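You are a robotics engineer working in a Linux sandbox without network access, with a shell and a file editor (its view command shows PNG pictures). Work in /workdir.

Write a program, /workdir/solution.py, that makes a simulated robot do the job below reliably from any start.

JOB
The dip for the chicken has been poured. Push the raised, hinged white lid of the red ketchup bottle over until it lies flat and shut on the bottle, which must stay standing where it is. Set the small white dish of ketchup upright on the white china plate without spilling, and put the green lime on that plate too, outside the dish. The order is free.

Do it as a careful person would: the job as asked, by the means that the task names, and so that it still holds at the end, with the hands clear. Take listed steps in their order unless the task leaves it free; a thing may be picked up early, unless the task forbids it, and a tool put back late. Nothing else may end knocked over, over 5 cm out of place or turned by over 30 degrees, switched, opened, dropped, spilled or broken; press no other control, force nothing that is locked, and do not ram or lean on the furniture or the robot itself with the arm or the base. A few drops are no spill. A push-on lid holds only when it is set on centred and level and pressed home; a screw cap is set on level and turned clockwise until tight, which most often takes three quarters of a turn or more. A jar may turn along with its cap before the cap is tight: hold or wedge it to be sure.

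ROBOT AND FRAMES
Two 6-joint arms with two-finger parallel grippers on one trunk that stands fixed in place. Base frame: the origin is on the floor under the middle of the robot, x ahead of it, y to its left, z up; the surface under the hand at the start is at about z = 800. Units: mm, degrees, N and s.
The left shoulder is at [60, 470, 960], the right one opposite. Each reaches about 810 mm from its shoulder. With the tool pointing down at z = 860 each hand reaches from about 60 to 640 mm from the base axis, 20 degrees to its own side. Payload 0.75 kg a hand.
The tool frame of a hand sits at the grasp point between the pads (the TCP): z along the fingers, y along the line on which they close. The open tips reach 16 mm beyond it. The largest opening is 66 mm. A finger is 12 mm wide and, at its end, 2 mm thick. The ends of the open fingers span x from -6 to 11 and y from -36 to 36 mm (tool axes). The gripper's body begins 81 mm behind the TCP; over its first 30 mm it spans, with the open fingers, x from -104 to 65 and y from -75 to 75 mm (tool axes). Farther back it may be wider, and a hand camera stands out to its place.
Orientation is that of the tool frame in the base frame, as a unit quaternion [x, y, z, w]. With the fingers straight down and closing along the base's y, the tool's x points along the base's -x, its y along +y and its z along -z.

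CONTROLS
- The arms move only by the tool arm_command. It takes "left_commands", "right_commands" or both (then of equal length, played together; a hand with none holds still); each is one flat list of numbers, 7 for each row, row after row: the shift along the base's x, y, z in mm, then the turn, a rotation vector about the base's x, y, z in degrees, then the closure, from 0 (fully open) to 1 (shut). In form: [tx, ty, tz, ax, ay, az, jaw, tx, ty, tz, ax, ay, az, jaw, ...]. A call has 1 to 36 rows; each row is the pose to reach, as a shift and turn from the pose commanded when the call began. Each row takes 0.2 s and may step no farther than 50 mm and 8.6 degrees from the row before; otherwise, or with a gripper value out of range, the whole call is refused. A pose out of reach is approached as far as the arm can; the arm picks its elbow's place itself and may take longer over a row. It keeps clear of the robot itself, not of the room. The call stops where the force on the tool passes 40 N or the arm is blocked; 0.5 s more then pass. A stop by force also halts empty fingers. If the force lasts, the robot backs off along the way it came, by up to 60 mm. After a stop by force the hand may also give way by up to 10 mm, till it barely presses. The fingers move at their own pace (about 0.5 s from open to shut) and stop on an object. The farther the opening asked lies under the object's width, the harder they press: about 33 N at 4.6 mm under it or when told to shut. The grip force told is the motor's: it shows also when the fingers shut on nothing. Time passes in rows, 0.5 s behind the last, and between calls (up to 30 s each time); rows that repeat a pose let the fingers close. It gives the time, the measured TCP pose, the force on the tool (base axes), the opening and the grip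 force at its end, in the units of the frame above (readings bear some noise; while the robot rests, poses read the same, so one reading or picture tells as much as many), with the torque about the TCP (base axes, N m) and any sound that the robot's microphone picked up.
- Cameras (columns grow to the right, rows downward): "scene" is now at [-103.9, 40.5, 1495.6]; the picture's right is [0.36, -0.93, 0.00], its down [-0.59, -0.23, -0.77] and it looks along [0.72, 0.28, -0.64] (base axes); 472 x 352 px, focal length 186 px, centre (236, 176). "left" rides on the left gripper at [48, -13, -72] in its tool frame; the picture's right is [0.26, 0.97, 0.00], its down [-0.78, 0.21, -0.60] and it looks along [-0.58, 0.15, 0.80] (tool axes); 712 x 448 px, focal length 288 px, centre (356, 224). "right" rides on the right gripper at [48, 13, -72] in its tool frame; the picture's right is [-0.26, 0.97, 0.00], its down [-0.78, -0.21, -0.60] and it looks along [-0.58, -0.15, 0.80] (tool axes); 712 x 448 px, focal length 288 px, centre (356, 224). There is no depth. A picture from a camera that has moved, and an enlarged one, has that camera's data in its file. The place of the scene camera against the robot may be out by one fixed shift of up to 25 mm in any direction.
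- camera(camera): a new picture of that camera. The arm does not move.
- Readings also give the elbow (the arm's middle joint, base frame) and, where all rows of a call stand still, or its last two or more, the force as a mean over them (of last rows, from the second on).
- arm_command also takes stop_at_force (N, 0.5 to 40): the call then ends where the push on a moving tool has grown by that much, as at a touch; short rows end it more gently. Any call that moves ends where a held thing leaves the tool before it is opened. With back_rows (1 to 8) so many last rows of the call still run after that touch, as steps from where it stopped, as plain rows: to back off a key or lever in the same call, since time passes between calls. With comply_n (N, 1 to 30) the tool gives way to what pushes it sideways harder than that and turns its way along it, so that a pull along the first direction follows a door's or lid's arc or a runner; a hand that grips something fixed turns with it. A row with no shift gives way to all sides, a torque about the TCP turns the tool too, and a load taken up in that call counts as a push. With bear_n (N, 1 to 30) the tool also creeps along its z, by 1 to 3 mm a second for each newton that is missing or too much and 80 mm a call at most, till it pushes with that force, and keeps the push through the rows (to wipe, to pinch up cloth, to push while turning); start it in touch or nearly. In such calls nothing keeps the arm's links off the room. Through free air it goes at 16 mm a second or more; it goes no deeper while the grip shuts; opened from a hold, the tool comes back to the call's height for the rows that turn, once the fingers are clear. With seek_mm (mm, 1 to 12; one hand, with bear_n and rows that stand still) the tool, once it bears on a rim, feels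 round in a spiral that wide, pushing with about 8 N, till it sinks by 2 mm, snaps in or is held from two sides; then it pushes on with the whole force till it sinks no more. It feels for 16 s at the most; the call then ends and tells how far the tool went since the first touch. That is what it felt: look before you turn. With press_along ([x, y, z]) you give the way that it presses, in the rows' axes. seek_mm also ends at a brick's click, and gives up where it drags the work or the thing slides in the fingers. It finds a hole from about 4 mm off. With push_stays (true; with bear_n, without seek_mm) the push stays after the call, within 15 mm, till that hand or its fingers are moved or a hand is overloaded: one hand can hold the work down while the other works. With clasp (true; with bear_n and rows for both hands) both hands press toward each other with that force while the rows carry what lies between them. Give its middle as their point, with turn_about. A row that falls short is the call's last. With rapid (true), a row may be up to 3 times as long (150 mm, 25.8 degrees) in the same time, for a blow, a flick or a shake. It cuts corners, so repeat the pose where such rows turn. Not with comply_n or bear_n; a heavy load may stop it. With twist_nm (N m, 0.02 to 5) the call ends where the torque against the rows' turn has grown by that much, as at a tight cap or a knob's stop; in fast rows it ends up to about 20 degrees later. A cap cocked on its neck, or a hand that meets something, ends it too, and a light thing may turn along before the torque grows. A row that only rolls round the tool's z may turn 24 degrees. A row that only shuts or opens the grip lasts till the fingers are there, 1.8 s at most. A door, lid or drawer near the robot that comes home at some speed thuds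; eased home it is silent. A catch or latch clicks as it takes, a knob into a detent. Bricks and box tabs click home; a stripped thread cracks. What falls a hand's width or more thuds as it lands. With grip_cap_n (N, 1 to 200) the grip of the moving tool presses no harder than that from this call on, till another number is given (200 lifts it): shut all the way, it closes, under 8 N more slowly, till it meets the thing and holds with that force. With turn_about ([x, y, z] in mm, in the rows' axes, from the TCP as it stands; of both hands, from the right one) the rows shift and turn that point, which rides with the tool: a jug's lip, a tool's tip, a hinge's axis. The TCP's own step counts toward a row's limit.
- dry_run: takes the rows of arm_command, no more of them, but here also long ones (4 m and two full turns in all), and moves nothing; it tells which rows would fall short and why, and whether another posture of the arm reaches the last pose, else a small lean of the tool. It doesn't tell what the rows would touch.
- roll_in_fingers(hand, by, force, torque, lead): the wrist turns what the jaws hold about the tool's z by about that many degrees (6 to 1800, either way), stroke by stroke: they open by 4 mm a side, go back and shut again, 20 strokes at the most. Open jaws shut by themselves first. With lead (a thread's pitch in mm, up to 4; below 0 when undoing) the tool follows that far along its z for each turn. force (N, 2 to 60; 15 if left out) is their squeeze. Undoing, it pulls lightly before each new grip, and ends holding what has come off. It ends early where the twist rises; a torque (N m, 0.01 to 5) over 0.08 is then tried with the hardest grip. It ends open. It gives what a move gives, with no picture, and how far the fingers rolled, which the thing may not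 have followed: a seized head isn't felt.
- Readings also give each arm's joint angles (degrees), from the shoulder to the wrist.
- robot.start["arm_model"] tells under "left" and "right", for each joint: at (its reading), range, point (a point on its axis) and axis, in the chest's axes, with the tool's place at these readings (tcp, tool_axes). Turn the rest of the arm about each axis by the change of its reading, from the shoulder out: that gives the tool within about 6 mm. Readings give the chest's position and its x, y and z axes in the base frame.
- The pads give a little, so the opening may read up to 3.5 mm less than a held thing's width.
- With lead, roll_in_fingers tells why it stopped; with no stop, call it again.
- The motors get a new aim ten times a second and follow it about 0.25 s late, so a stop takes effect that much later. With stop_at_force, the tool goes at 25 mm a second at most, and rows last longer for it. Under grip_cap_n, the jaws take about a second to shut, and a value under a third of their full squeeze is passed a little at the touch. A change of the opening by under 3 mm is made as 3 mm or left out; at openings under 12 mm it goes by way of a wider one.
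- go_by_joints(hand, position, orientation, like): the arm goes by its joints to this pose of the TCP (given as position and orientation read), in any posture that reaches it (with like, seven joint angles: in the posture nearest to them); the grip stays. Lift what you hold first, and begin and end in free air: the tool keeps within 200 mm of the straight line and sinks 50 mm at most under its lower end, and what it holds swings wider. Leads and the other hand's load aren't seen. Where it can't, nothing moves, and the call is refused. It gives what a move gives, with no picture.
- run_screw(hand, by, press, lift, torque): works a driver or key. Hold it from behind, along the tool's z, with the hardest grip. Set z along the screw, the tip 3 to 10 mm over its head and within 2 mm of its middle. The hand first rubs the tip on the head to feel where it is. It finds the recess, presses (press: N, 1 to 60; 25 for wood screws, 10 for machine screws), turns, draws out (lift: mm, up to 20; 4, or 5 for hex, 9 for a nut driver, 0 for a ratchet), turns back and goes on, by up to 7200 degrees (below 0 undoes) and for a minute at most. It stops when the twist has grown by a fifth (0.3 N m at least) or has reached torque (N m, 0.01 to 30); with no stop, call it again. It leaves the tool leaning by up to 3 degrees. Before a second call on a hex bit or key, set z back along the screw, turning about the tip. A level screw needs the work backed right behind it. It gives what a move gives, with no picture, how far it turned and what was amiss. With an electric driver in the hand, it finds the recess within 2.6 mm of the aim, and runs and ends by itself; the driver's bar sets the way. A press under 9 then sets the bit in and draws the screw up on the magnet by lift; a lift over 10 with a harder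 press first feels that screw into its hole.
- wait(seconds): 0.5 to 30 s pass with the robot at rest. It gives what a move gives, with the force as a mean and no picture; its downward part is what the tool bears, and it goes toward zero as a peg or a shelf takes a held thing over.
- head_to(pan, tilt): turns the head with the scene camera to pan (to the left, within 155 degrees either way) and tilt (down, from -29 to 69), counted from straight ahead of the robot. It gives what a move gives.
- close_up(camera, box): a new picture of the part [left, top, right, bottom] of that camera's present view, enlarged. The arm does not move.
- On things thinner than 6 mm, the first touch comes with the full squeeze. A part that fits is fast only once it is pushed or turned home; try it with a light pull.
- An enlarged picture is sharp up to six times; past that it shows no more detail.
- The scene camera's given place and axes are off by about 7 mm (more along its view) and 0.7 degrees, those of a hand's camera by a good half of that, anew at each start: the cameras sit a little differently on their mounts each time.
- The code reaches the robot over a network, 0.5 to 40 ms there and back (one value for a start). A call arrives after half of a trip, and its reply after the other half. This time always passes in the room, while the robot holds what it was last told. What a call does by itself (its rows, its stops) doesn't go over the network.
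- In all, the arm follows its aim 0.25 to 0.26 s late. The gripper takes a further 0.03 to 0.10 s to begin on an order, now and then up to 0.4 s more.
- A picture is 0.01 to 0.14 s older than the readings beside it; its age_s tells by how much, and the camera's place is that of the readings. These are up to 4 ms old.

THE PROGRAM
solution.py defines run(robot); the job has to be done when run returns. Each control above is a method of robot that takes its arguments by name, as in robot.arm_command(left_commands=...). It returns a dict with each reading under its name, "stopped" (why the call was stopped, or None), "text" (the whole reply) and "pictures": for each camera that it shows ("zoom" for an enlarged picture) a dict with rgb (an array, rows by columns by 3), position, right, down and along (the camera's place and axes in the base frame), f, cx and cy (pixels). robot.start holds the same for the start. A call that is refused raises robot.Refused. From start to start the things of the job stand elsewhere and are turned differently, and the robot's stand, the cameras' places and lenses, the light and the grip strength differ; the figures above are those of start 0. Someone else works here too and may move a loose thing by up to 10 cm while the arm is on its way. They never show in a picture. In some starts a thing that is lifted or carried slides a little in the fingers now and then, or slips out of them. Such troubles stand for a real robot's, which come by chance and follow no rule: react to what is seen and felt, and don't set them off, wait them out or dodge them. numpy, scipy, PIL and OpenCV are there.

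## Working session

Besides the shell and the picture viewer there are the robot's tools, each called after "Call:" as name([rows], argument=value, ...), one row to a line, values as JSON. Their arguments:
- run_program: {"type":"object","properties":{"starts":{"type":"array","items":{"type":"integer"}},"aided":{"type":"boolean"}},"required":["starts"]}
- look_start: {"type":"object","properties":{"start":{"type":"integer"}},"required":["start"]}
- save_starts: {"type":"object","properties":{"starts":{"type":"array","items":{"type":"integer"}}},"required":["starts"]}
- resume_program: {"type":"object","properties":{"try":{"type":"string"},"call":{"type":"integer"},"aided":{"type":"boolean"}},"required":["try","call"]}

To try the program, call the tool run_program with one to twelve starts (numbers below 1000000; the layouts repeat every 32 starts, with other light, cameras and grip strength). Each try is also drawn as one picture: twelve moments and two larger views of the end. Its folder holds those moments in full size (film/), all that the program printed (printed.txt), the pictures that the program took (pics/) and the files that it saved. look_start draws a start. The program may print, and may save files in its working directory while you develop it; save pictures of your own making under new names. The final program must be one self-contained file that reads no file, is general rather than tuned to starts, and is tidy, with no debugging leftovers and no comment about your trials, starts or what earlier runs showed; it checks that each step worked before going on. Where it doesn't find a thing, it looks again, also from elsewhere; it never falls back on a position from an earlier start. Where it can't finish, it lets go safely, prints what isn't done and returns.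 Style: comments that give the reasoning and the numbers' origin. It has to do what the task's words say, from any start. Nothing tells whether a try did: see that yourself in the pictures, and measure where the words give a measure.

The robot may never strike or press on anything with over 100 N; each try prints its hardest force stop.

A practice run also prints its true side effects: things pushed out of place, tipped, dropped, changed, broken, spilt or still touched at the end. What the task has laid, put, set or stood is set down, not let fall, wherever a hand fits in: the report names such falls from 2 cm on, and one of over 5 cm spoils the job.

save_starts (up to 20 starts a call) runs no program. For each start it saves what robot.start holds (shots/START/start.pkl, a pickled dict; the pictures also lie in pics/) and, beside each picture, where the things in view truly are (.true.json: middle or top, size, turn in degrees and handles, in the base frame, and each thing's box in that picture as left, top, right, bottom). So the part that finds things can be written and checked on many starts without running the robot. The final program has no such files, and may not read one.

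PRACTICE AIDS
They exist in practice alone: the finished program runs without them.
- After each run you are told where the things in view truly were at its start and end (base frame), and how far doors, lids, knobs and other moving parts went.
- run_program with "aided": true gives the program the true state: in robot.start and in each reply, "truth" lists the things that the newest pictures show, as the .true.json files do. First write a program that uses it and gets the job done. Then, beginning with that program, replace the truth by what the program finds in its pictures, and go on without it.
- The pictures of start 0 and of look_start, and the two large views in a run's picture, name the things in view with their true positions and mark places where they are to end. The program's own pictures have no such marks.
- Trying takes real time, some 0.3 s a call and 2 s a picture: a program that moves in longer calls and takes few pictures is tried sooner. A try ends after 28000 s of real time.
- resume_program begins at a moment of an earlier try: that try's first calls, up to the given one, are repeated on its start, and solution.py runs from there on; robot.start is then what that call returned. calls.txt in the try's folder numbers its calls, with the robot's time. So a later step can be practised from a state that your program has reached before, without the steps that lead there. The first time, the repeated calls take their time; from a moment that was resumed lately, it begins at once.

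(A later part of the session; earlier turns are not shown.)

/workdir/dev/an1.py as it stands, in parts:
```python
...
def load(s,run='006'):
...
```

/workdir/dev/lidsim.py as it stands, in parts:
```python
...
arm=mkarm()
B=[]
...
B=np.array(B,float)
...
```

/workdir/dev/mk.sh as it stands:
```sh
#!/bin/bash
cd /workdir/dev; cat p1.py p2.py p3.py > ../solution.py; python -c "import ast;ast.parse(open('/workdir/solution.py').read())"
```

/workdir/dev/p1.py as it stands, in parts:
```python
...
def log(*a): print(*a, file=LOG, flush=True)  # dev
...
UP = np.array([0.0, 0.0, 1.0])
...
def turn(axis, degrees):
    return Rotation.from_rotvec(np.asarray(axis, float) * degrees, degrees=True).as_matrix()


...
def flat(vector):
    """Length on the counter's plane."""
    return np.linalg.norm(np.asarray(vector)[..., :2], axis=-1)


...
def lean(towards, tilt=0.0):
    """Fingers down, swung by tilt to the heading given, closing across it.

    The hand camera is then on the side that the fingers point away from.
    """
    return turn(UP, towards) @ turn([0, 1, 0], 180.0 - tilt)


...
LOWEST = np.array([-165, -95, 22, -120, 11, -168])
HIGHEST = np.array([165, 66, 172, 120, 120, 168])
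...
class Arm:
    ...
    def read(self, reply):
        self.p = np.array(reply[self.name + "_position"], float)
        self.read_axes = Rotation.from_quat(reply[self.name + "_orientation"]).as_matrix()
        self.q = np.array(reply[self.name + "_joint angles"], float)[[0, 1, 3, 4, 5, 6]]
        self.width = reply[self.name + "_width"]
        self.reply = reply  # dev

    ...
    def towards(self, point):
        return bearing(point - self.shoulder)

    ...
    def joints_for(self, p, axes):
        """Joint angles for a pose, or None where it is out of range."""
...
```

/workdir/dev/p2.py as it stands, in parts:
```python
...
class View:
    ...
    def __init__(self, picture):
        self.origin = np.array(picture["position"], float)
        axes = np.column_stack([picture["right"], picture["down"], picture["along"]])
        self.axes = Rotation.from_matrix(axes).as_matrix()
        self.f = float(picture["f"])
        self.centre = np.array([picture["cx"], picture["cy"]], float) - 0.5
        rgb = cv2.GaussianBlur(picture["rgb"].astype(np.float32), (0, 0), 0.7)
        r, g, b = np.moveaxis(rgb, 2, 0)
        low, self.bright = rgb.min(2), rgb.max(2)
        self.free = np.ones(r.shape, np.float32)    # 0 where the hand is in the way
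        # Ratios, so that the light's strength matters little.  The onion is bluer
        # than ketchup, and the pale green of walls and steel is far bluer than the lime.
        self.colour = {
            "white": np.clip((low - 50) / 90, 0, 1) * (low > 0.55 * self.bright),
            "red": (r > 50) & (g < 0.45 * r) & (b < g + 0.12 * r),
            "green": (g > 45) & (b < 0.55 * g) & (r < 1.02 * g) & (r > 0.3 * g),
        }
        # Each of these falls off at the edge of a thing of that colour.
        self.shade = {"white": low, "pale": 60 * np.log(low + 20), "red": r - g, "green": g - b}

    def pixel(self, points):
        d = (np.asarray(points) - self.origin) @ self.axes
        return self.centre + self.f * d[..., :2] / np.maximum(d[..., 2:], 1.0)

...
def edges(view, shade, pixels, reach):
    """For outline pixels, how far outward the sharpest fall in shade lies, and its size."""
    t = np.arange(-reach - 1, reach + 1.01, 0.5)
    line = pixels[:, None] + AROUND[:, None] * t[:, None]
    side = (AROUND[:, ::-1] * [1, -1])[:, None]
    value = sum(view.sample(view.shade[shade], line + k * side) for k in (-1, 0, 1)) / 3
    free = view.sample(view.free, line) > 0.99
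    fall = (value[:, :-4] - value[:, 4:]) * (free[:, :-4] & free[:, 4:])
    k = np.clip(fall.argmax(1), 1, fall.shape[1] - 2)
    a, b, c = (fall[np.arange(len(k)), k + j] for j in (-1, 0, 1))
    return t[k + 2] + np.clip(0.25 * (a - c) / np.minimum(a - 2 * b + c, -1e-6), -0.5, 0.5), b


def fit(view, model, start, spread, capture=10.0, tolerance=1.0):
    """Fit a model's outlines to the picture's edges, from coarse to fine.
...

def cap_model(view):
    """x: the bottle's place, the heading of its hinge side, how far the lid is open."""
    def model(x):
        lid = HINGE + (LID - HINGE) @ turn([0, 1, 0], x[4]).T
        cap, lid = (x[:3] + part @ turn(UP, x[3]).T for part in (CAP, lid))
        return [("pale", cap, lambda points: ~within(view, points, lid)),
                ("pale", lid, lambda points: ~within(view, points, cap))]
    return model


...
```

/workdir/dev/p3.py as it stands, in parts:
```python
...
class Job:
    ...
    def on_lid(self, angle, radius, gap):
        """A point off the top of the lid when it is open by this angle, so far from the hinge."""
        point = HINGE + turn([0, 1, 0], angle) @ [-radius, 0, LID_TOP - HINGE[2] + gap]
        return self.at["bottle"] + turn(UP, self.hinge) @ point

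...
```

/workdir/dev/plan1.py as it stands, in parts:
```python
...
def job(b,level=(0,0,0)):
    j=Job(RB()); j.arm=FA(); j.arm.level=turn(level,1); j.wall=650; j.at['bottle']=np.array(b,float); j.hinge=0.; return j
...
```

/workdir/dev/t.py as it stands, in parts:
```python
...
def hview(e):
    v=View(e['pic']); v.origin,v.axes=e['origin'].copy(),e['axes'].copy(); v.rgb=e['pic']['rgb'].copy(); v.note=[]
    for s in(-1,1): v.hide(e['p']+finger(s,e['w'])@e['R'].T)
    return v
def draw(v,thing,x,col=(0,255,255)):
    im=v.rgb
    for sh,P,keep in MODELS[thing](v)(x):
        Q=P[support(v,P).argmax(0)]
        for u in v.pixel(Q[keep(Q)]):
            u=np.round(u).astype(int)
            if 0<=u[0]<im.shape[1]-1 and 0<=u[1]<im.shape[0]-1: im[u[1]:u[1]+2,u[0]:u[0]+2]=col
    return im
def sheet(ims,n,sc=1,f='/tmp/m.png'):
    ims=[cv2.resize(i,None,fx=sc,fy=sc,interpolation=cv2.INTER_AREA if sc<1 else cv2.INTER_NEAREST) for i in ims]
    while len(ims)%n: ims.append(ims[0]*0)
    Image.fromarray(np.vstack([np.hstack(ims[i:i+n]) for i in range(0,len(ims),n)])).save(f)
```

```bash
cd /workdir; sed -n 400,800p dev/p3.py
```

```text
        arm.move(self.dish_poses(self.grasp_axes)[1], step=15.0)
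        # Stopping short once lets the last millimetres be measured and made without turning round.
        for short in (6.0, 0.0):
            expected = self.at["dish"]
            if not self.see_dish(self.look(), level=True) or flat(self.at["dish"] - expected) > 9:
                raise Setback("the dish is not where it was")
            p, axes = self.dish_poses(self.grasp_axes)[2]
            arm.move((p - short * axes[:, 2], axes), step=8.0)
        self.take("dish", force=200)

    def lime_poses(self, axes):
        """To look from, to start in from, and to grip.

        The tips end 10 mm under the lime's middle: deep enough to hold, and
        above the plate's slope when they open again.
        """
        grip = self.at["lime"] + (LIME_HEIGHT / 2 - 10) * UP - 16 * axes[:, 2]
        return [(grip - back * axes[:, 2], axes) for back in (90, 48, 0)]

    def lime_vantage(self):
        """The fingers close across the lime's short axis, leaning only if the reach needs it."""
        options = [(self.lime_poses(lean(self.lime_heading + end + skew, tilt)),
                    (tilt / 12) ** 2 + (skew / 8) ** 2)
                   for end in (0, 180) for skew in (0, -15, 15) for tilt in (0, 12, -12, 24, -24)]
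        p, self.grasp_axes = self.choose(options, "the lime")[0]
        return p, self.grasp_axes

    def pick_lime(self):
        arm = self.arm
        self.find("lime", self.lime_vantage, self.see_lime)
        self.travel(*self.lime_vantage())
        arm.move(self.lime_poses(self.grasp_axes)[1], step=15.0)
        expected = self.at["lime"]
        if not self.see_lime(self.look()) or flat(self.at["lime"] - expected) > 15:
            raise Setback("the lime is not where it was")
        p, axes = self.lime_poses(self.grasp_axes)[2]
        arm.move((p - 36 * axes[:, 2], axes), (p, axes), step=8.0)
        self.take("lime", force=LIME_GRIP)

    def take(self, thing, force):
        """Grip the thing between the fingers and lift it a little."""
        arm = self.arm
        arm.grip(0.0, rows=6, grip_cap_n=force)
        if arm.width < HELD_WIDTH[thing]:
            raise Setback("the fingers missed the " + thing)
        self.held, self.taken_from = thing, self.at[thing]
        self.in_tool = arm.axes.T @ (self.at[thing] - arm.p)
        arm.move((arm.p + 14 * UP, arm.axes), step=5.0)

    # ---- carrying and setting down

    def check_hold(self):
        """A thing that has left the fingers will be sought on the counter below them."""
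        arm, thing = self.arm, self.held
        self.at[thing] = arm.p + arm.axes @ self.in_tool
        if arm.width < HELD_WIDTH[thing]:
            self.at[thing][2], self.held = self.taken_from[2], None
            raise Setback("the %s has slipped out of the fingers" % thing)

    def in_hand(self):
        """Look how the held thing sits now, for it may have slid.

        Gives the view, and a function for the hand's pose that has the thing
        level at a place, swung about the vertical by some degrees.
        """
        self.check_hold()
        arm, thing, view = self.arm, self.held, self.look()
        axes = arm.axes
        if thing == "dish":
            if self.see_dish(view):
                axes = uprighting(self.dish_up) @ axes
            view.hide(self.at[thing] + DISH)
        else:
            self.lime_heading = bearing(axes[:, 0])
            self.see_lime(view)
            view.hide(self.at[thing] + LIME_HEIGHT / 2 * UP + LIME)
        self.in_tool = arm.axes.T @ (self.at[thing] - arm.p)
        offset = axes @ self.in_tool
        log(thing, "in hand", self.in_tool, "up", self.dish_up * 57.3)  # dev
        return view, lambda place, swing=0.0: (place - turn(UP, swing) @ offset, turn(UP, swing) @ axes)

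    def carry(self, goal, swings):
        """Carry the held thing to above the goal, turning only about the vertical.

        It stays low, unless something stands close to the straight way.
        """
        arm, thing = self.arm, self.held
        pose_at = self.in_hand()[1]
        start = self.at[thing]
        others = self.in_the_way("lime" if thing == "dish" else "dish")
        gaps = np.array([flat(others - place) for place in np.linspace(start, goal, 20)])
        passed = gaps.min(0) < np.minimum(RADIUS[thing] + 40, np.minimum(gaps[0], gaps[-1]) - 3)
        height = self.at["plate"][2] + (HIGH_CARRY if passed.any() else LOW_CARRY)
        lifted, above = np.r_[start[:2], height], np.r_[goal[:2], height]
        log("carry height", height - self.at["plate"][2])  # dev
        options = []
        for swing, extra in swings:
            way = [pose_at(lifted + s * (above - lifted), s * swing) for s in np.linspace(0, 1, 7)]
            options.append((way + [pose_at(goal, swing)], extra))
        way = self.choose(options, "carry the " + thing)[:-1]
        arm.move(way[0], step=8.0)
        arm.move(*way[1:], step=14.0)

    def let_go(self):
        """Open the fingers by only 8 mm a side, so that they touch nothing, and draw them out."""
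        arm = self.arm
        self.check_hold()
        arm.grip(min(arm.width + 16, 66.0))
        self.held = None
        arm.move((arm.p - 50 * arm.axes[:, 2], arm.axes), step=8.0)

    def goal(self, thing):
        """The dish goes to the plate's far side, square to the bottle, and the lime across from it."""
        plate, dish = self.at["plate"], self.dish_on_plate
        if thing == "dish" or dish is None:
            side = heading(bearing(self.at.get("bottle", plate - [0, 1, 0]) - plate) + 90)
            dish = DISH_OFF_MIDDLE * side * np.sign(side[0])
        if thing == "dish":
            return plate + dish + PLATE_FLOOR * UP
        # The lime's outer end lies on the slope, which lifts it by 3 mm.
        return plate + dish - LIME_FROM_DISH * heading(bearing(dish)) + (PLATE_FLOOR + 3) * UP

    def place(self):
        arm, thing = self.arm, self.held
        if thing == "dish":
            swings = [(a, (a / 60) ** 2) for a in range(-150, 151, 15)]
        else:
            # One end points at the dish, so that neither finger comes between the two.
            along = (bearing(self.goal(thing) - self.at["plate"]) - bearing(arm.axes[:, 0]) + 90) % 180 - 90
            swings = [(along + a + skew, (skew / 8) ** 2) for a in (0, -180, 180) for skew in (0, -15, 15)]
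        self.carry(self.goal(thing), swings)
        # The last aim lies a little under the plate's floor, so that the thing is sure to stand.
        for gap in (18.0, -2.5):
            view, pose_at = self.in_hand()
            expected = self.at["plate"]
            seen = self.see_plate(view, whole=False)
            if not seen:
                self.survey("plate")
            if not seen or flat(self.at["plate"] - expected) > 15:
                raise Setback("the plate is not where it was")
            arm.move(pose_at(self.goal(thing) + gap * UP), step=4.0, free=gap > 0)
        self.see_plate(self.in_hand()[0], False)  # dev
        self.let_go()

    def put_back(self):
        """Return what the hand still holds to where it stood."""
        if self.held:
            self.carry(self.taken_from, [(a, (a / 60) ** 2) for a in range(-150, 151, 15)])
            self.arm.move(self.in_hand()[1](self.taken_from - 2.5 * UP), step=4.0, free=False)
            self.let_go()

    # ---- checking

    def check_plate(self):
        """Look at the plate, and note which things are on it as they should be."""
        view = self.find("plate", self.over_plate, self.see_plate)
        plate = self.at["plate"]
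        self.done -= {"dish", "lime"}
        self.dish_on_plate = None
        near = [thing for thing in self.at if flat(self.at[thing] - plate) < 150]
        if "dish" in near and self.see_dish(view):
            log("dish on plate", self.at["dish"] - plate, self.dish_up * 57.3)  # dev
            if flat(self.at["dish"] - plate) < 45 and flat(self.dish_up) < np.sin(np.radians(10)):
                self.dish_on_plate = (self.at["dish"] - plate) * [1, 1, 0]
                self.done.add("dish")
        if "lime" in near and self.see_lime(view):
            lime = self.at["lime"]
            log("lime on plate", lime - plate, flat(lime - self.at["dish"]))  # dev
            in_dish = "dish" in near and flat(lime - self.at["dish"]) < 55
            if flat(lime - plate) < 75 and not in_dish:
                self.done.add("lime")

    def serve(self, thing):
        if "plate" not in self.at:
            self.find("plate", self.over_plate, self.see_plate)
        if not self.held:
            self.pick_dish() if thing == "dish" else self.pick_lime()
        self.place()
        self.check_plate()
        if thing not in self.done:
            raise Setback("the %s is not well on the plate" % thing)

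    def attempt(self, step, *arguments, tries=6):
        for _ in range(tries):
            try:
                step(*arguments)
                return True
            except (Setback, self.robot.Refused) as trouble:
                print("%s: %s" % (step.__name__, trouble))
                log("SETBACK", step.__name__, trouble)  # dev
        return False


TASKS = {"lid": "the bottle's lid is not shut", "dish": "the dish is not on the plate",
         "lime": "the lime is not on the plate"}


def run(robot):
    job = Job(robot)
    if job.attempt(job.take_arms, tries=2):
        job.attempt(job.survey, "plate", "dish", "lime", "bottle", tries=1)
        job.attempt(job.calibrate, tries=2)
        job.attempt(job.shut_lid, tries=4)
        # Twice round, in case setting one thing down has pushed the other.
        for thing in ("dish", "lime") * 2:
            if thing not in job.done and not job.held and not job.attempt(job.serve, thing):
                job.attempt(job.put_back, tries=3)
        job.attempt(job.stand_clear, tries=2)
    for task, complaint in TASKS.items():
        if task not in job.done:
            print("Not done: " + complaint)
_run = run  # dev
class Spy:  # dev
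    def __init__(self, robot): self.r = robot  # dev
    def __getattr__(self, name):  # dev
        f = getattr(self.r, name)  # dev
        if name in ("start", "Refused"): return f  # dev
        def g(**k):  # dev
            out = f(**k); LAST.clear(); LAST.update(out); return out  # dev
        return g  # dev
def run(robot):  # dev
    try: _run(Spy(robot))  # dev
    finally: pickle.dump(dict(pics=PICS, data=DATA), open("log.pkl", "wb"))  # dev
```

```bash
cd /workdir; cat dev/side.py; cat dev/t.py; cat sum.py; ls runs | tail -20; grep -n "see cap\|TRUE.*lid\|choose" runs/016_start3/log.txt | head -30
```

```text
from t import *
ims=[]
for f in sorted(glob.glob('../runs/01[56]_*/log.pkl')):
    D=pickle.load(open(f,'rb')); x0=D['pics'][5]['fits'][-1][1]
    e=D['pics'][6]; v=hview(e)
    x,c,n=fit(v,cap_model(v),x0,[30,30,30,2,3],capture=13)
    ax=e['R']; tip=e['p']+ax@[0,33,16]
    print(f[8:20],x0,'->',x-x0,c,n,'tip rel',tip-x[:3]); draw(v,'cap',x)
    c=v.pixel(x[:3]+[15,0,205]).astype(int); ims.append(np.pad(v.rgb,((160,160),(160,160),(0,0)))[c[1]+20:c[1]+300,c[0]+20:c[0]+300].copy())
sheet(ims,6,.95)
import os,sys,glob,json
os.chdir('/tmp'); exec(open('/workdir/solution.py').read()); os.chdir('/workdir/dev')
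from PIL import Image
def loadpic(f):
    p=json.load(open(f[:-4]+'.json')); p={k:np.array(v) for k,v in p.items()}; p['rgb']=np.array(Image.open(f).convert('RGB')); return p
MODELS=dict(plate=plate_model,dish=dish_model,lime=lime_model,cap=cap_model)
def hview(e):
    v=View(e['pic']); v.origin,v.axes=e['origin'].copy(),e['axes'].copy(); v.rgb=e['pic']['rgb'].copy(); v.note=[]
    for s in(-1,1): v.hide(e['p']+finger(s,e['w'])@e['R'].T)
    return v
def draw(v,thing,x,col=(0,255,255)):
    im=v.rgb
    for sh,P,keep in MODELS[thing](v)(x):
        Q=P[support(v,P).argmax(0)]
        for u in v.pixel(Q[keep(Q)]):
            u=np.round(u).astype(int)
            if 0<=u[0]<im.shape[1]-1 and 0<=u[1]<im.shape[0]-1: im[u[1]:u[1]+2,u[0]:u[0]+2]=col
    return im
def sheet(ims,n,sc=1,f='/tmp/m.png'):
    ims=[cv2.resize(i,None,fx=sc,fy=sc,interpolation=cv2.INTER_AREA if sc<1 else cv2.INTER_NEAREST) for i in ims]
    while len(ims)%n: ims.append(ims[0]*0)
    Image.fromarray(np.vstack([np.hstack(ims[i:i+n]) for i in range(0,len(ims),n)])).save(f)
import sys,glob,re
# sum.py RUNPREFIX [pattern]: short summary of each try
pat=sys.argv[2] if len(sys.argv)>2 else r'SETBACK|!!|press \d|on plate|grip|TRUE|mount'
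for d in sorted(glob.glob(f'/workdir/runs/{sys.argv[1]}*')):
    print('==',d.split('/')[-1])
    for l in open(d+'/log.txt'):
        if re.search(pat,l): print(re.sub(r' +',' ',re.sub(r' q \[.*','',l.rstrip()))[:170])
010_start29
010_start7
010_start9
011_start1
012_start1
013_start1
014_start1
014_start19
015_start19
015_start24
015_start30
015_start31
016_start10
016_start12
016_start13
016_start2
016_start3
016_start4
016_start5
016_start8
6:choose the plate 3 0.59
8:      TRUE  plate [429, 209, 812] y-177 t0 | bottle [400, 49, 898] y-90 t0 | ip lid [431, 49, 1014] ang 110.0 | lime [263, 376, 823] y100 t0 | p dish [444, 403, 815] y-30 t0
11:choose the plate 3 0.1
16:choose look at the cap 0 0.3
18:see cap #4 [402.2  50.9 794.6   1.  112.8] 122 133 
19:choose look at the cap 0 2.07
21:see cap #5 [402.8  51.1 796.    1.1 112.7] 118 131 
22:choose swing the lid 1 3.13
26:      TRUE ip lid [430, 49, 1014] ang 110.0
28:      TRUE bottle [383, 49, 900] y-90 t10 | ip lid [388, 48, 1021] ang 97.4
30:choose press the lid 0 2.54
32:      TRUE ip lid [403, 49, 1008] ang 24.0
33:see cap #8 [409.8  54.7 791.8  10.1  24.1] 70 91 
35:choose look at the cap 0 2.16
37:      TRUE bottle [401, 49, 898] y-90 t1 | ip lid [404, 50, 1008] ang 21.1
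38:see cap #9 [398.4  46.5 795.2   3.1  20.6] 80 88 
39:choose swing the lid 1 3.17
43:      TRUE ip lid [400, 49, 1002] ang 4.2
46:      TRUE ip lid [400, 49, 1000] ang -0.0
48:choose press the lid 0 2.54
51:see cap #12 [407.1  57.9 796.5 -35.  204.4] 49 76 
53:choose look at the cap 0 2.16
56:see cap #13 [404.1  47.5 791.1 -34.    2.1] 66 74 
57:choose press the lid 0 2.54
59:see cap #14 [407.5  56.7 796.6 -39.3 206.8] 67 92 
61:choose look at the cap 0 2.16
63:see cap #15 [404.4  47.2 792.  -38.9   2.8] 64 73 
64:choose press the lid 0 2.54
66:see cap #16 [410.6  53.8 790.2 -29.1   1.9] 54 73 
68:choose the dish 32 0.06
```

```bash
cd /workdir/dev; cat > side2.py <<'E'
from t import *
ims=[]
for f in sorted(glob.glob('../runs/01[56]_*/log.pkl')):
    D=pickle.load(open(f,'rb')); x0=D['pics'][5]['fits'][-1][1]
    e=D['pics'][6]; v=hview(e)
    ims.append(v.rgb[::-1,::-1].copy())
sheet(ims,3,.7)
E
python side2.py
```

```text
(no output)
```

View /tmp/m.png

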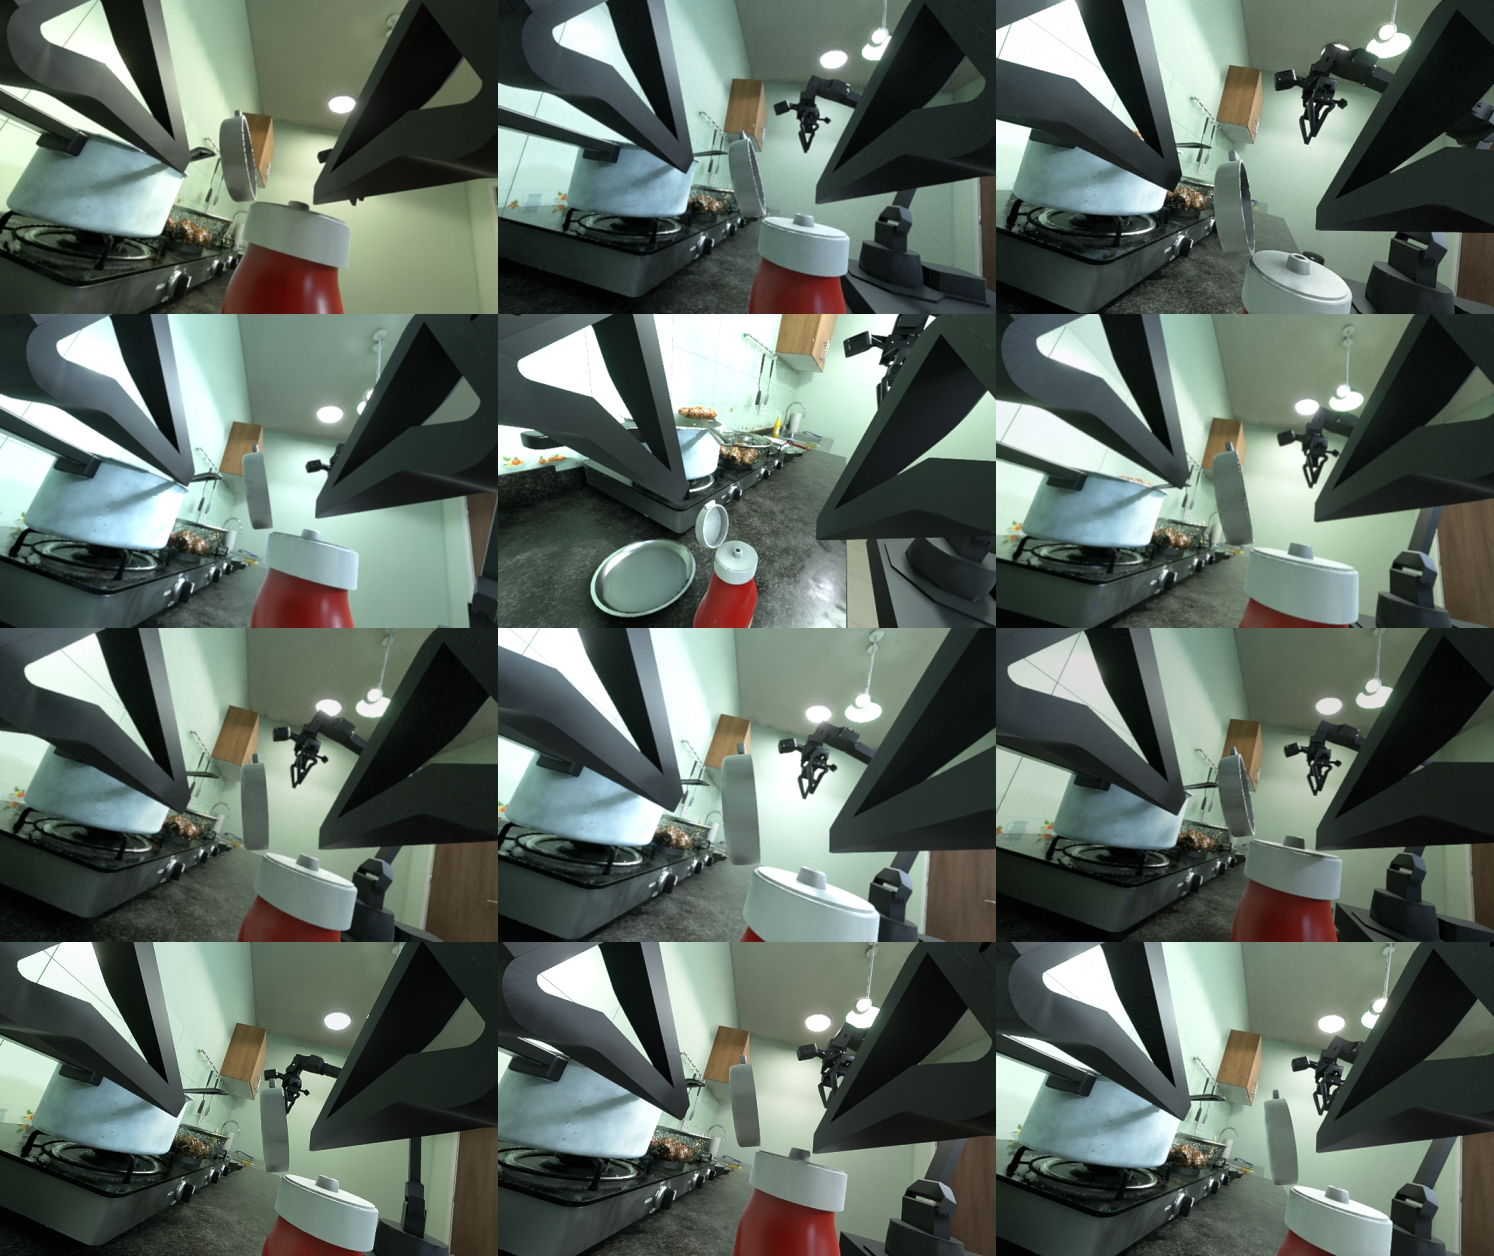

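```bash
cd /workdir; python - <<'E'
s=open('dev/p2.py').read()
s=s.replace('''        self.shade = {"white": low, "pale": 60 * np.log(low + 20), "red": r - g, "green": g - b}
''','''        self.shade = {"white": low, "pale": 60 * np.log(low + 20), "red": r - g, "green": g - b}
        # Where a thing may be lighter or darker than what is behind it, any change counts.
        self.shade["any"] = 50 * np.log(rgb + 20)
''')
s=s.replace('''    fall = (value[:, :-4] - value[:, 4:]) * (free[:, :-4] & free[:, 4:])
''','''    fall = value[:, :-4] - value[:, 4:]
    fall = (np.linalg.norm(fall, axis=2) if shade == "any" else fall) * (free[:, :-4] & free[:, 4:])
''')
s=s.replace('''def cap_model(view):''','''def cap_model(view, shade="pale"):''')
s=s.replace('''[("pale", cap, lambda''','''[(shade, cap, lambda''').replace('''("pale", lid, lambda''','''(shade, lid, lambda''')
open('dev/p2.py','w').write(s)
E
dev/mk.sh; cd dev; cat > side.py <<'E'
from t import *
ims=[]
for f in sorted(glob.glob('../runs/01[56]_*/log.pkl')):
    D=pickle.load(open(f,'rb')); i=7 if 'start10' in f else 6
    x0=D['pics'][i-1]['fits'][-1][1]
    e=D['pics'][i]; v=hview(e); t0=time.time()
    rs=[fit(v,cap_model(v,'any'),x0+[dx,0,dz,0,0],[30,8,30,2,3],capture=5,tolerance=1.5) for dx in(-7,0,7) for dz in (-7,0,7)]
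    x,c,n=max(rs,key=lambda r:2*r[1]-r[2])
    ax=e['R']; tip=e['p']+ax@[0,33,16]
    print(f[8:20],x0,'->',x-x0,c,n,[int(r[1]) for r in rs],'tip rel',tip-x[:3],round(time.time()-t0,2)); draw(v,'cap',x)
    c=v.pixel(x[:3]+[15,0,205]).astype(int); ims.append(np.pad(v.rgb,((160,160),(160,160),(0,0)))[c[1]+20:c[1]+300,c[0]+20:c[0]+300][::-1,::-1].copy())
sheet(ims,6,.95)
E
python side.py
```

```text
015_start19/ [ 453.8 -123.5  801.8   -2.2  108.7] -> [ 1.6 -1.2  4.7  2.6  0.8] 61 112 [27, 30, 40, 57, 43, 61, 48, 51, 54] tip rel [ 59.   -0.6 206.6] 0.4
015_start24/ [349.7  40.9 797.7   3.5 111. ] -> [-3.7 -4.1  6.2 -1.3  3.8] 86 116 [39, 46, 86, 41, 56, 86, 43, 38, 39] tip rel [ 64.8   9.6 211.4] 0.38
015_start30/ [ 349.9 -103.1  799.   359.5  108.1] -> [-4.4 -0.7  0.6  1.5  1.3] 68 90 [38, 68, 27, 30, 66, 28, 30, 26, 26] tip rel [ 62.3  -0.2 218.8] 0.37
015_start31/ [453.9 -95.5 798.7 359.9 109.1] -> [-3.1  8.8 -9.3  3.2  3.8] 46 107 [30, 46, 46, 46, 34, 44, 46, 43, 45] tip rel [ 62.2  -7.5 223.8] 0.36
016_start10/ [ 403.1 -112.   797.2   -5.5  110.9] -> [-0.6  1.2  0.9  0.1 -0.5] 114 132 [110, 95, 113, 113, 114, 114, 113, 113, 113] tip rel [ 15.4  52.  264.7] 0.33
016_start12/ [407.7 -25.2 801.7 362.1 111.6] -> [-0.4 10.5 -0.2 -4.   3.4] 54 128 [31, 36, 25, 50, 54, 27, 35, 47, 38] tip rel [ 61.1  -6.6 215.8] 0.34
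016_start13/ [355.8  -8.8 794.  352.4 108.2] -> [-0.7  4.   5.7  4.1 -8.3] 56 114 [34, 48, 56, 23, 38, 48, 21, 34, 36] tip rel [ 57.9 -10.8 210.8] 0.39
016_start2/l [402.1  -3.5 798.  355.2 108.9] -> [ 1.   1.   6.2  8.2 -1.3] 46 92 [36, 26, 38, 26, 33, 46, 21, 28, 31] tip rel [ 58.6  -6.6 210.9] 0.35
016_start3/l [402.8  51.1 796.    1.1 112.7] -> [ 2.2  2.6  0.9  3.5 -7.4] 50 89 [37, 35, 26, 28, 50, 46, 37, 33, 44] tip rel [ 58.5  -2.8 220.1] 0.4
016_start4/l [407.2 -37.7 787.   -7.1 109.2] -> [ 3.   4.8 -0.5  4.5  0.1] 58 118 [31, 50, 42, 53, 58, 56, 34, 44, 61] tip rel [ 56.3 -11.1 216.7] 0.35
016_start5/l [452.8 -54.9 795.3  -4.2 113.7] -> [-1.5 -0.4 10.3  3.3 24.3] 78 126 [29, 24, 28, 30, 43, 78, 39, 41, 39] tip rel [ 61.8  -3.  205.7] 0.32
016_start8/l [403.3 -10.2 790.3  -4.7 108.8] -> [ 0.3  2.7 -5.   2.1 -3.1] 38 97 [19, 40, 21, 38, 52, 38, 39, 45, 48] tip rel [ 59.6  -6.1 219.9] 0.33
```

View /tmp/m.png

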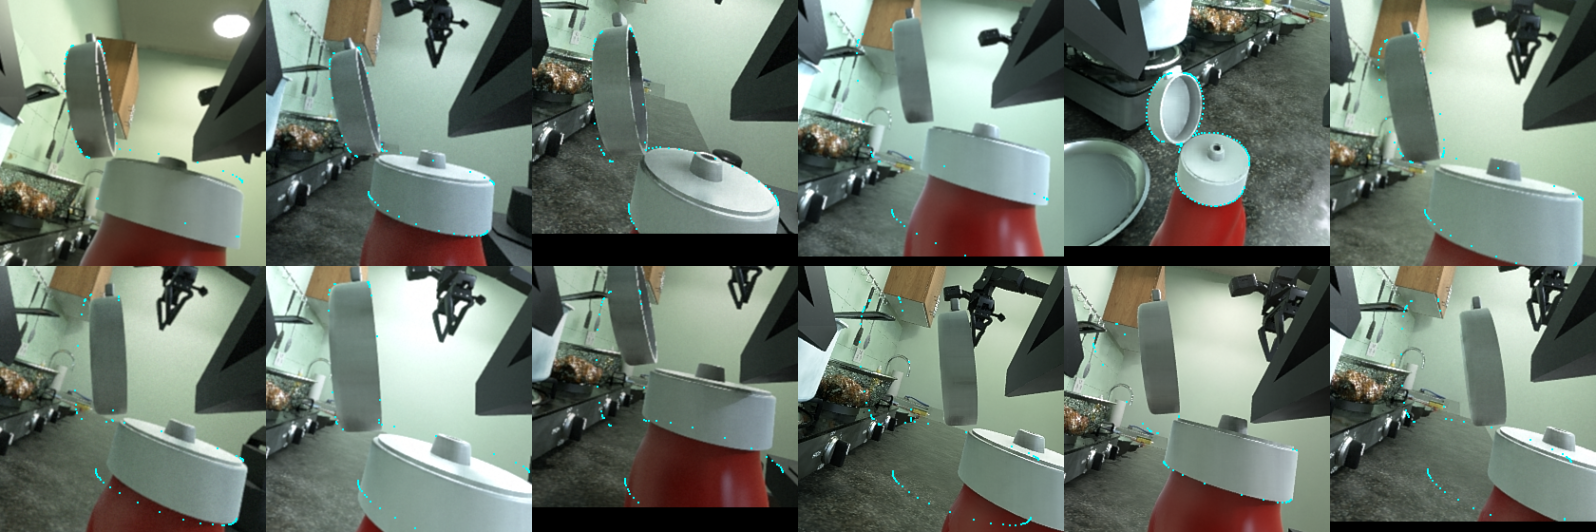

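```bash
cd /workdir/dev; cat plan1.py; sed -n 1,12p lidsim.py; python - <<'E'
import pickle
d=pickle.load(open('/workdir/shots/0/start.pkl','rb'))
m=d['arm_model']['left']
print(m if not isinstance(m,dict) else {k:(v if k!='joints' else [(j['at'],j['range']) for j in v]) for k,v in m.items()})
E
```

```text
from lidsim import *
log=lambda *a:None
class FA(Arm):
    def __init__(s):
        s.name,s.side='left',1; s.shoulder=np.array([60,470,960.]); s.level=np.eye(3); s.width=66; s.opening=66; s.heard=''; s.aim=np.zeros(6); s.trace=[]
    def set(s,p,a): s.p,s.read_axes=p,s.level.T@a; s.q=s.joints_for(p,a)
    def move(s,*poses,step=22.,free=True):
        way=s.between(poses,step); Q=[s.joints_for(*w) for w in way]
        if any(q is None for q in Q): raise Setback('reach')
        s.trace+=[(w,q) for w,q in zip(way,Q)]; s.set(*poses[-1]); s.width=s.opening
    def send(s,*a,**k): pass
    def press(s,*a): pass
class RB: start={}
def job(b,level=(0,0,0)):
    j=Job(RB()); j.arm=FA(); j.arm.level=turn(level,1); j.wall=650; j.at['bottle']=np.array(b,float); j.hinge=0.; return j
if __name__=='__main__':
  rng=np.random.default_rng(0)
  for s in np.argsort(flat(B-arm.shoulder))[[0,1,4,6,7,10,13,19,21,25,27,29,30,31]]:
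    j=job(B[s]+np.r_[rng.normal(0,4,2),0],np.r_[rng.normal(0,2.5,2),0]); a=j.arm; p=B[s]+[-20,200,160]; a.set(p,lean(a.towards(p))); out=[]
    try:
        for d in(205,172):
            j.travel(*j.cap_vantage(d)); out.append(f"T{np.degrees(np.arccos(-a.axes[2,2])):.0f} h{bearing(a.axes[:,2]):.0f} q2={a.q[2]:.0f} room{j.room(a.p,a.axes):.0f}")
        j.hinge=rng.normal(0,3); j.swing_lid(); out.append(f"swing T{np.degrees(np.arccos(-a.axes[2,2])):.0f} h{bearing(a.axes[:,2]):.0f}")
        j.see_cap=lambda v:True; j.look=lambda:0; j.press_lid(j.hover_over_lid()); out.append(f"press T{np.degrees(np.arccos(-a.axes[2,2])):.0f}"); j.hover_over_lid(); a.move((a.p+25*UP,a.axes)); j.stand_clear()
        Q=np.array([t[1] for t in a.trace]); out.append(f"min q2 {Q[:,2].min():.0f} q4 {Q[:,4].min():.0f} maxstep {abs(np.diff(Q,axis=0)).max():.0f}")
    except Setback as e: out.append('FAIL '+str(e))
    print(s,B[s,:2],' | '.join(out))
from t import *
from scipy.spatial import ConvexHull
class R0: pass
def mkarm():
    r=R0(); r.start=pickle.load(open('../shots/0/start.pkl','rb')); a=Arm.__new__(Arm); a.robot,a.name,a.side=r,'left',1
    a.shoulder=np.array([60,470,960.]); a.level=np.eye(3); return a
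arm=mkarm()
B=[]
for s in range(32):
    T={}
    for c in('scene','left','right'):
        for t in json.load(open(f'../shots/{s}/pics/000_{c}.true.json'))['things']: T[t['name']]=t
{'at': [49.72, 7.05, 0.0, 65.13, 0.11, 108.51, 49.67], 'range': [[-175.0, 175.0], [-104.0, 70.0], [0.0, 0.0], [2.0, 178.0], [-175.0, 175.0], [-105.0, 126.0], [-175.0, 175.0]], 'point': [[60.0, 470.0, -48.0], [60.0, 470.0, 0.0], [60.0, 470.0, 0.0], [122.0, 396.8, 290.4], [245.1, 251.5, 351.6], [306.7, 178.9, 382.2], [305.7, 179.8, 277.4]], 'axis': [[0.0, 0.0, -1.0], [0.7629, 0.6466, 0.0], [0.0, 0.0, 0.0], [0.7629, 0.6466, 0.0], [-0.6156, 0.7263, -0.3059], [0.7632, 0.6461, -0.0017], [0.0093, -0.0082, 0.9999]], 'slides': [False, False, False, False, False, False, False], 'tcp': [304.9, 180.6, 182.5], 'tool_axes': [[-1.0, 0.0005, 0.0085], [0.0006, 1.0, 0.0082], [-0.0085, 0.0082, -0.9999]]}
```

```bash
cd /workdir/dev; cat > ik1.py <<'E'
from plan1 import *
import t
LOWEST[:]=-999; HIGHEST[:]=999
for s in np.argsort(flat(B-arm.shoulder))[[0,4,7,13,21,27,31]]:
    j=job(B[s]); a=j.arm; print(s,B[s],'towards',round(a.towards(B[s])))
    for tilt in (45,55,62,70):
      out=[]
      for skew in(0,14):
        for roll in (0,180):
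            axes=lean(-90+skew,tilt)@turn(UP,roll); side=1 if roll==0 else -1
            q=a.joints_for(j.on_lid(90,30,3)-axes@[0,side*33,16],axes)
            out.append(str(None if q is None else q.round().astype(int)))
      print('   ',tilt,' '.join(out))
E
python ik1.py
```

```text
24 [350.  44. 800.] towards -56
    45 [ 43   9  94  42  51 -66] [ 43   9  94  42  51 114] [ 48   6  98  32  39 -46] [ 48   6  98  32  39 134]
    55 [ 41   8 101  59  46 -83] [ 41   8 101  59  46  97] [ 47   4 106  54  30 -68] [ 47   4 106  54  30 112]
    62 [ 39   8 106  73  46 -97] [ 39   8 106  73  46  83] [ 45   4 112  77  27 -91] [ 45   4 112  77  27  89]
    70 [  38    9  110   89   48 -112] [ 38   9 110  89  48  68] [  44    4  117  103   30 -117] [ 44   4 117 103  30  63]
21 [350.   3. 800.] towards -58
    45 [ 47  15  86  39  50 -60] [ 47  15  86  39  50 120] [ 52  12  90  27  39 -39] [ 52  12  90  27  39 141]
    55 [ 45  13  95  57  44 -78] [ 45  13  95  57  44 102] [ 51   9  99  49  28 -60] [ 51   9  99  49  28 120]
    62 [ 44  12  99  72  42 -92] [44 12 99 72 42 88] [ 50   9 105  73  24 -85] [ 50   9 105  73  24  95]
    70 [  42   13  104   89   44 -109] [ 42  13 104  89  44  71] [  49    9  110  104   26 -116] [ 49   9 110 104  26  64]
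1 [400.   7. 800.] towards -54
    45 [ 42  21  76  39  56 -63] [ 42  21  76  39  56 117] [ 47  18  82  30  44 -44] [ 47  18  82  30  44 136]
    55 [ 40  19  85  56  49 -78] [ 40  19  85  56  49 102] [ 45  15  91  50  33 -64] [ 45  15  91  50  33 116]
    62 [ 39  19  90  69  48 -91] [39 19 90 69 48 89] [ 44  14  97  70  30 -84] [44 14 97 70 30 96]
    70 [  37   19   95   84   49 -105] [37 19 95 84 49 75] [  43   15  102   95   31 -109] [ 43  15 102  95  31  71]
4 [400. -31. 800.] towards -56
    45 [ 46  27  67  36  56 -57] [ 46  27  67  36  56 123] [ 50  23  73  26  45 -38] [ 50  23  73  26  45 142]
    55 [ 44  24  77  53  48 -72] [ 44  24  77  53  48 108] [ 48  20  83  44  33 -56] [ 48  20  83  44  33 124]
    62 [ 42  23  83  66  45 -85] [42 23 83 66 45 95] [ 48  19  90  65  28 -76] [ 48  19  90  65  28 104]
    70 [  41   23   88   83   45 -101] [41 23 88 83 45 79] [  47   19   95   93   27 -104] [47 19 95 93 27 76]
20 [350. -97. 800.] towards -63
    45 [ 55  31  60  30  54 -46] [ 55  31  60  30  54 134] [ 59  29  64  17  45 -24] [ 59  29  64  17  45 156]
    55 [ 53  27  72  47  42 -61] [ 53  27  72  47  42 119] [ 58  25  76  31  29 -38] [ 58  25  76  31  29 142]
    62 [ 52  26  78  63  37 -77] [ 52  26  78  63  37 103] [ 58  23  83  52  20 -59] [ 58  23  83  52  20 121]
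    70 [ 51  26  84  83  36 -97] [51 26 84 83 36 83] [  57   23   89   93   18 -100] [57 23 89 93 18 80]
27 [450. -82. 800.] towards -55
    45 [ 46  50  27  32  71 -46] [ 46  50  27  32  71 134] [ 49  42  40  22  57 -32] [ 49  42  40  22  57 148]
    55 [ 44  41  48  46  56 -61] [ 44  41  48  46  56 119] [ 48  35  58  36  41 -46] [ 48  35  58  36  41 134]
    62 [ 43  39  57  58  50 -72] [ 43  39  57  58  50 108] [ 47  33  66  52  33 -61] [ 47  33  66  52  33 119]
    70 [ 42  38  64  73  47 -87] [42 38 64 73 47 93] [ 47  32  73  77  28 -86] [47 32 73 77 28 94]
19 [ 450. -121.  800.] towards -57
    45 None None None None
    55 [ 47  53  27  40  61 -50] [ 47  53  27  40  61 130] [ 51  44  42  30  45 -37] [ 51  44  42  30  45 143]
    62 [ 46  47  42  52  52 -63] [ 46  47  42  52  52 117] [ 50  40  54  43  34 -50] [ 50  40  54  43  34 130]
    70 [ 45  44  52  68  46 -79] [ 45  44  52  68  46 101] [ 50  39  62  67  27 -74] [ 50  39  62  67  27 106]
```

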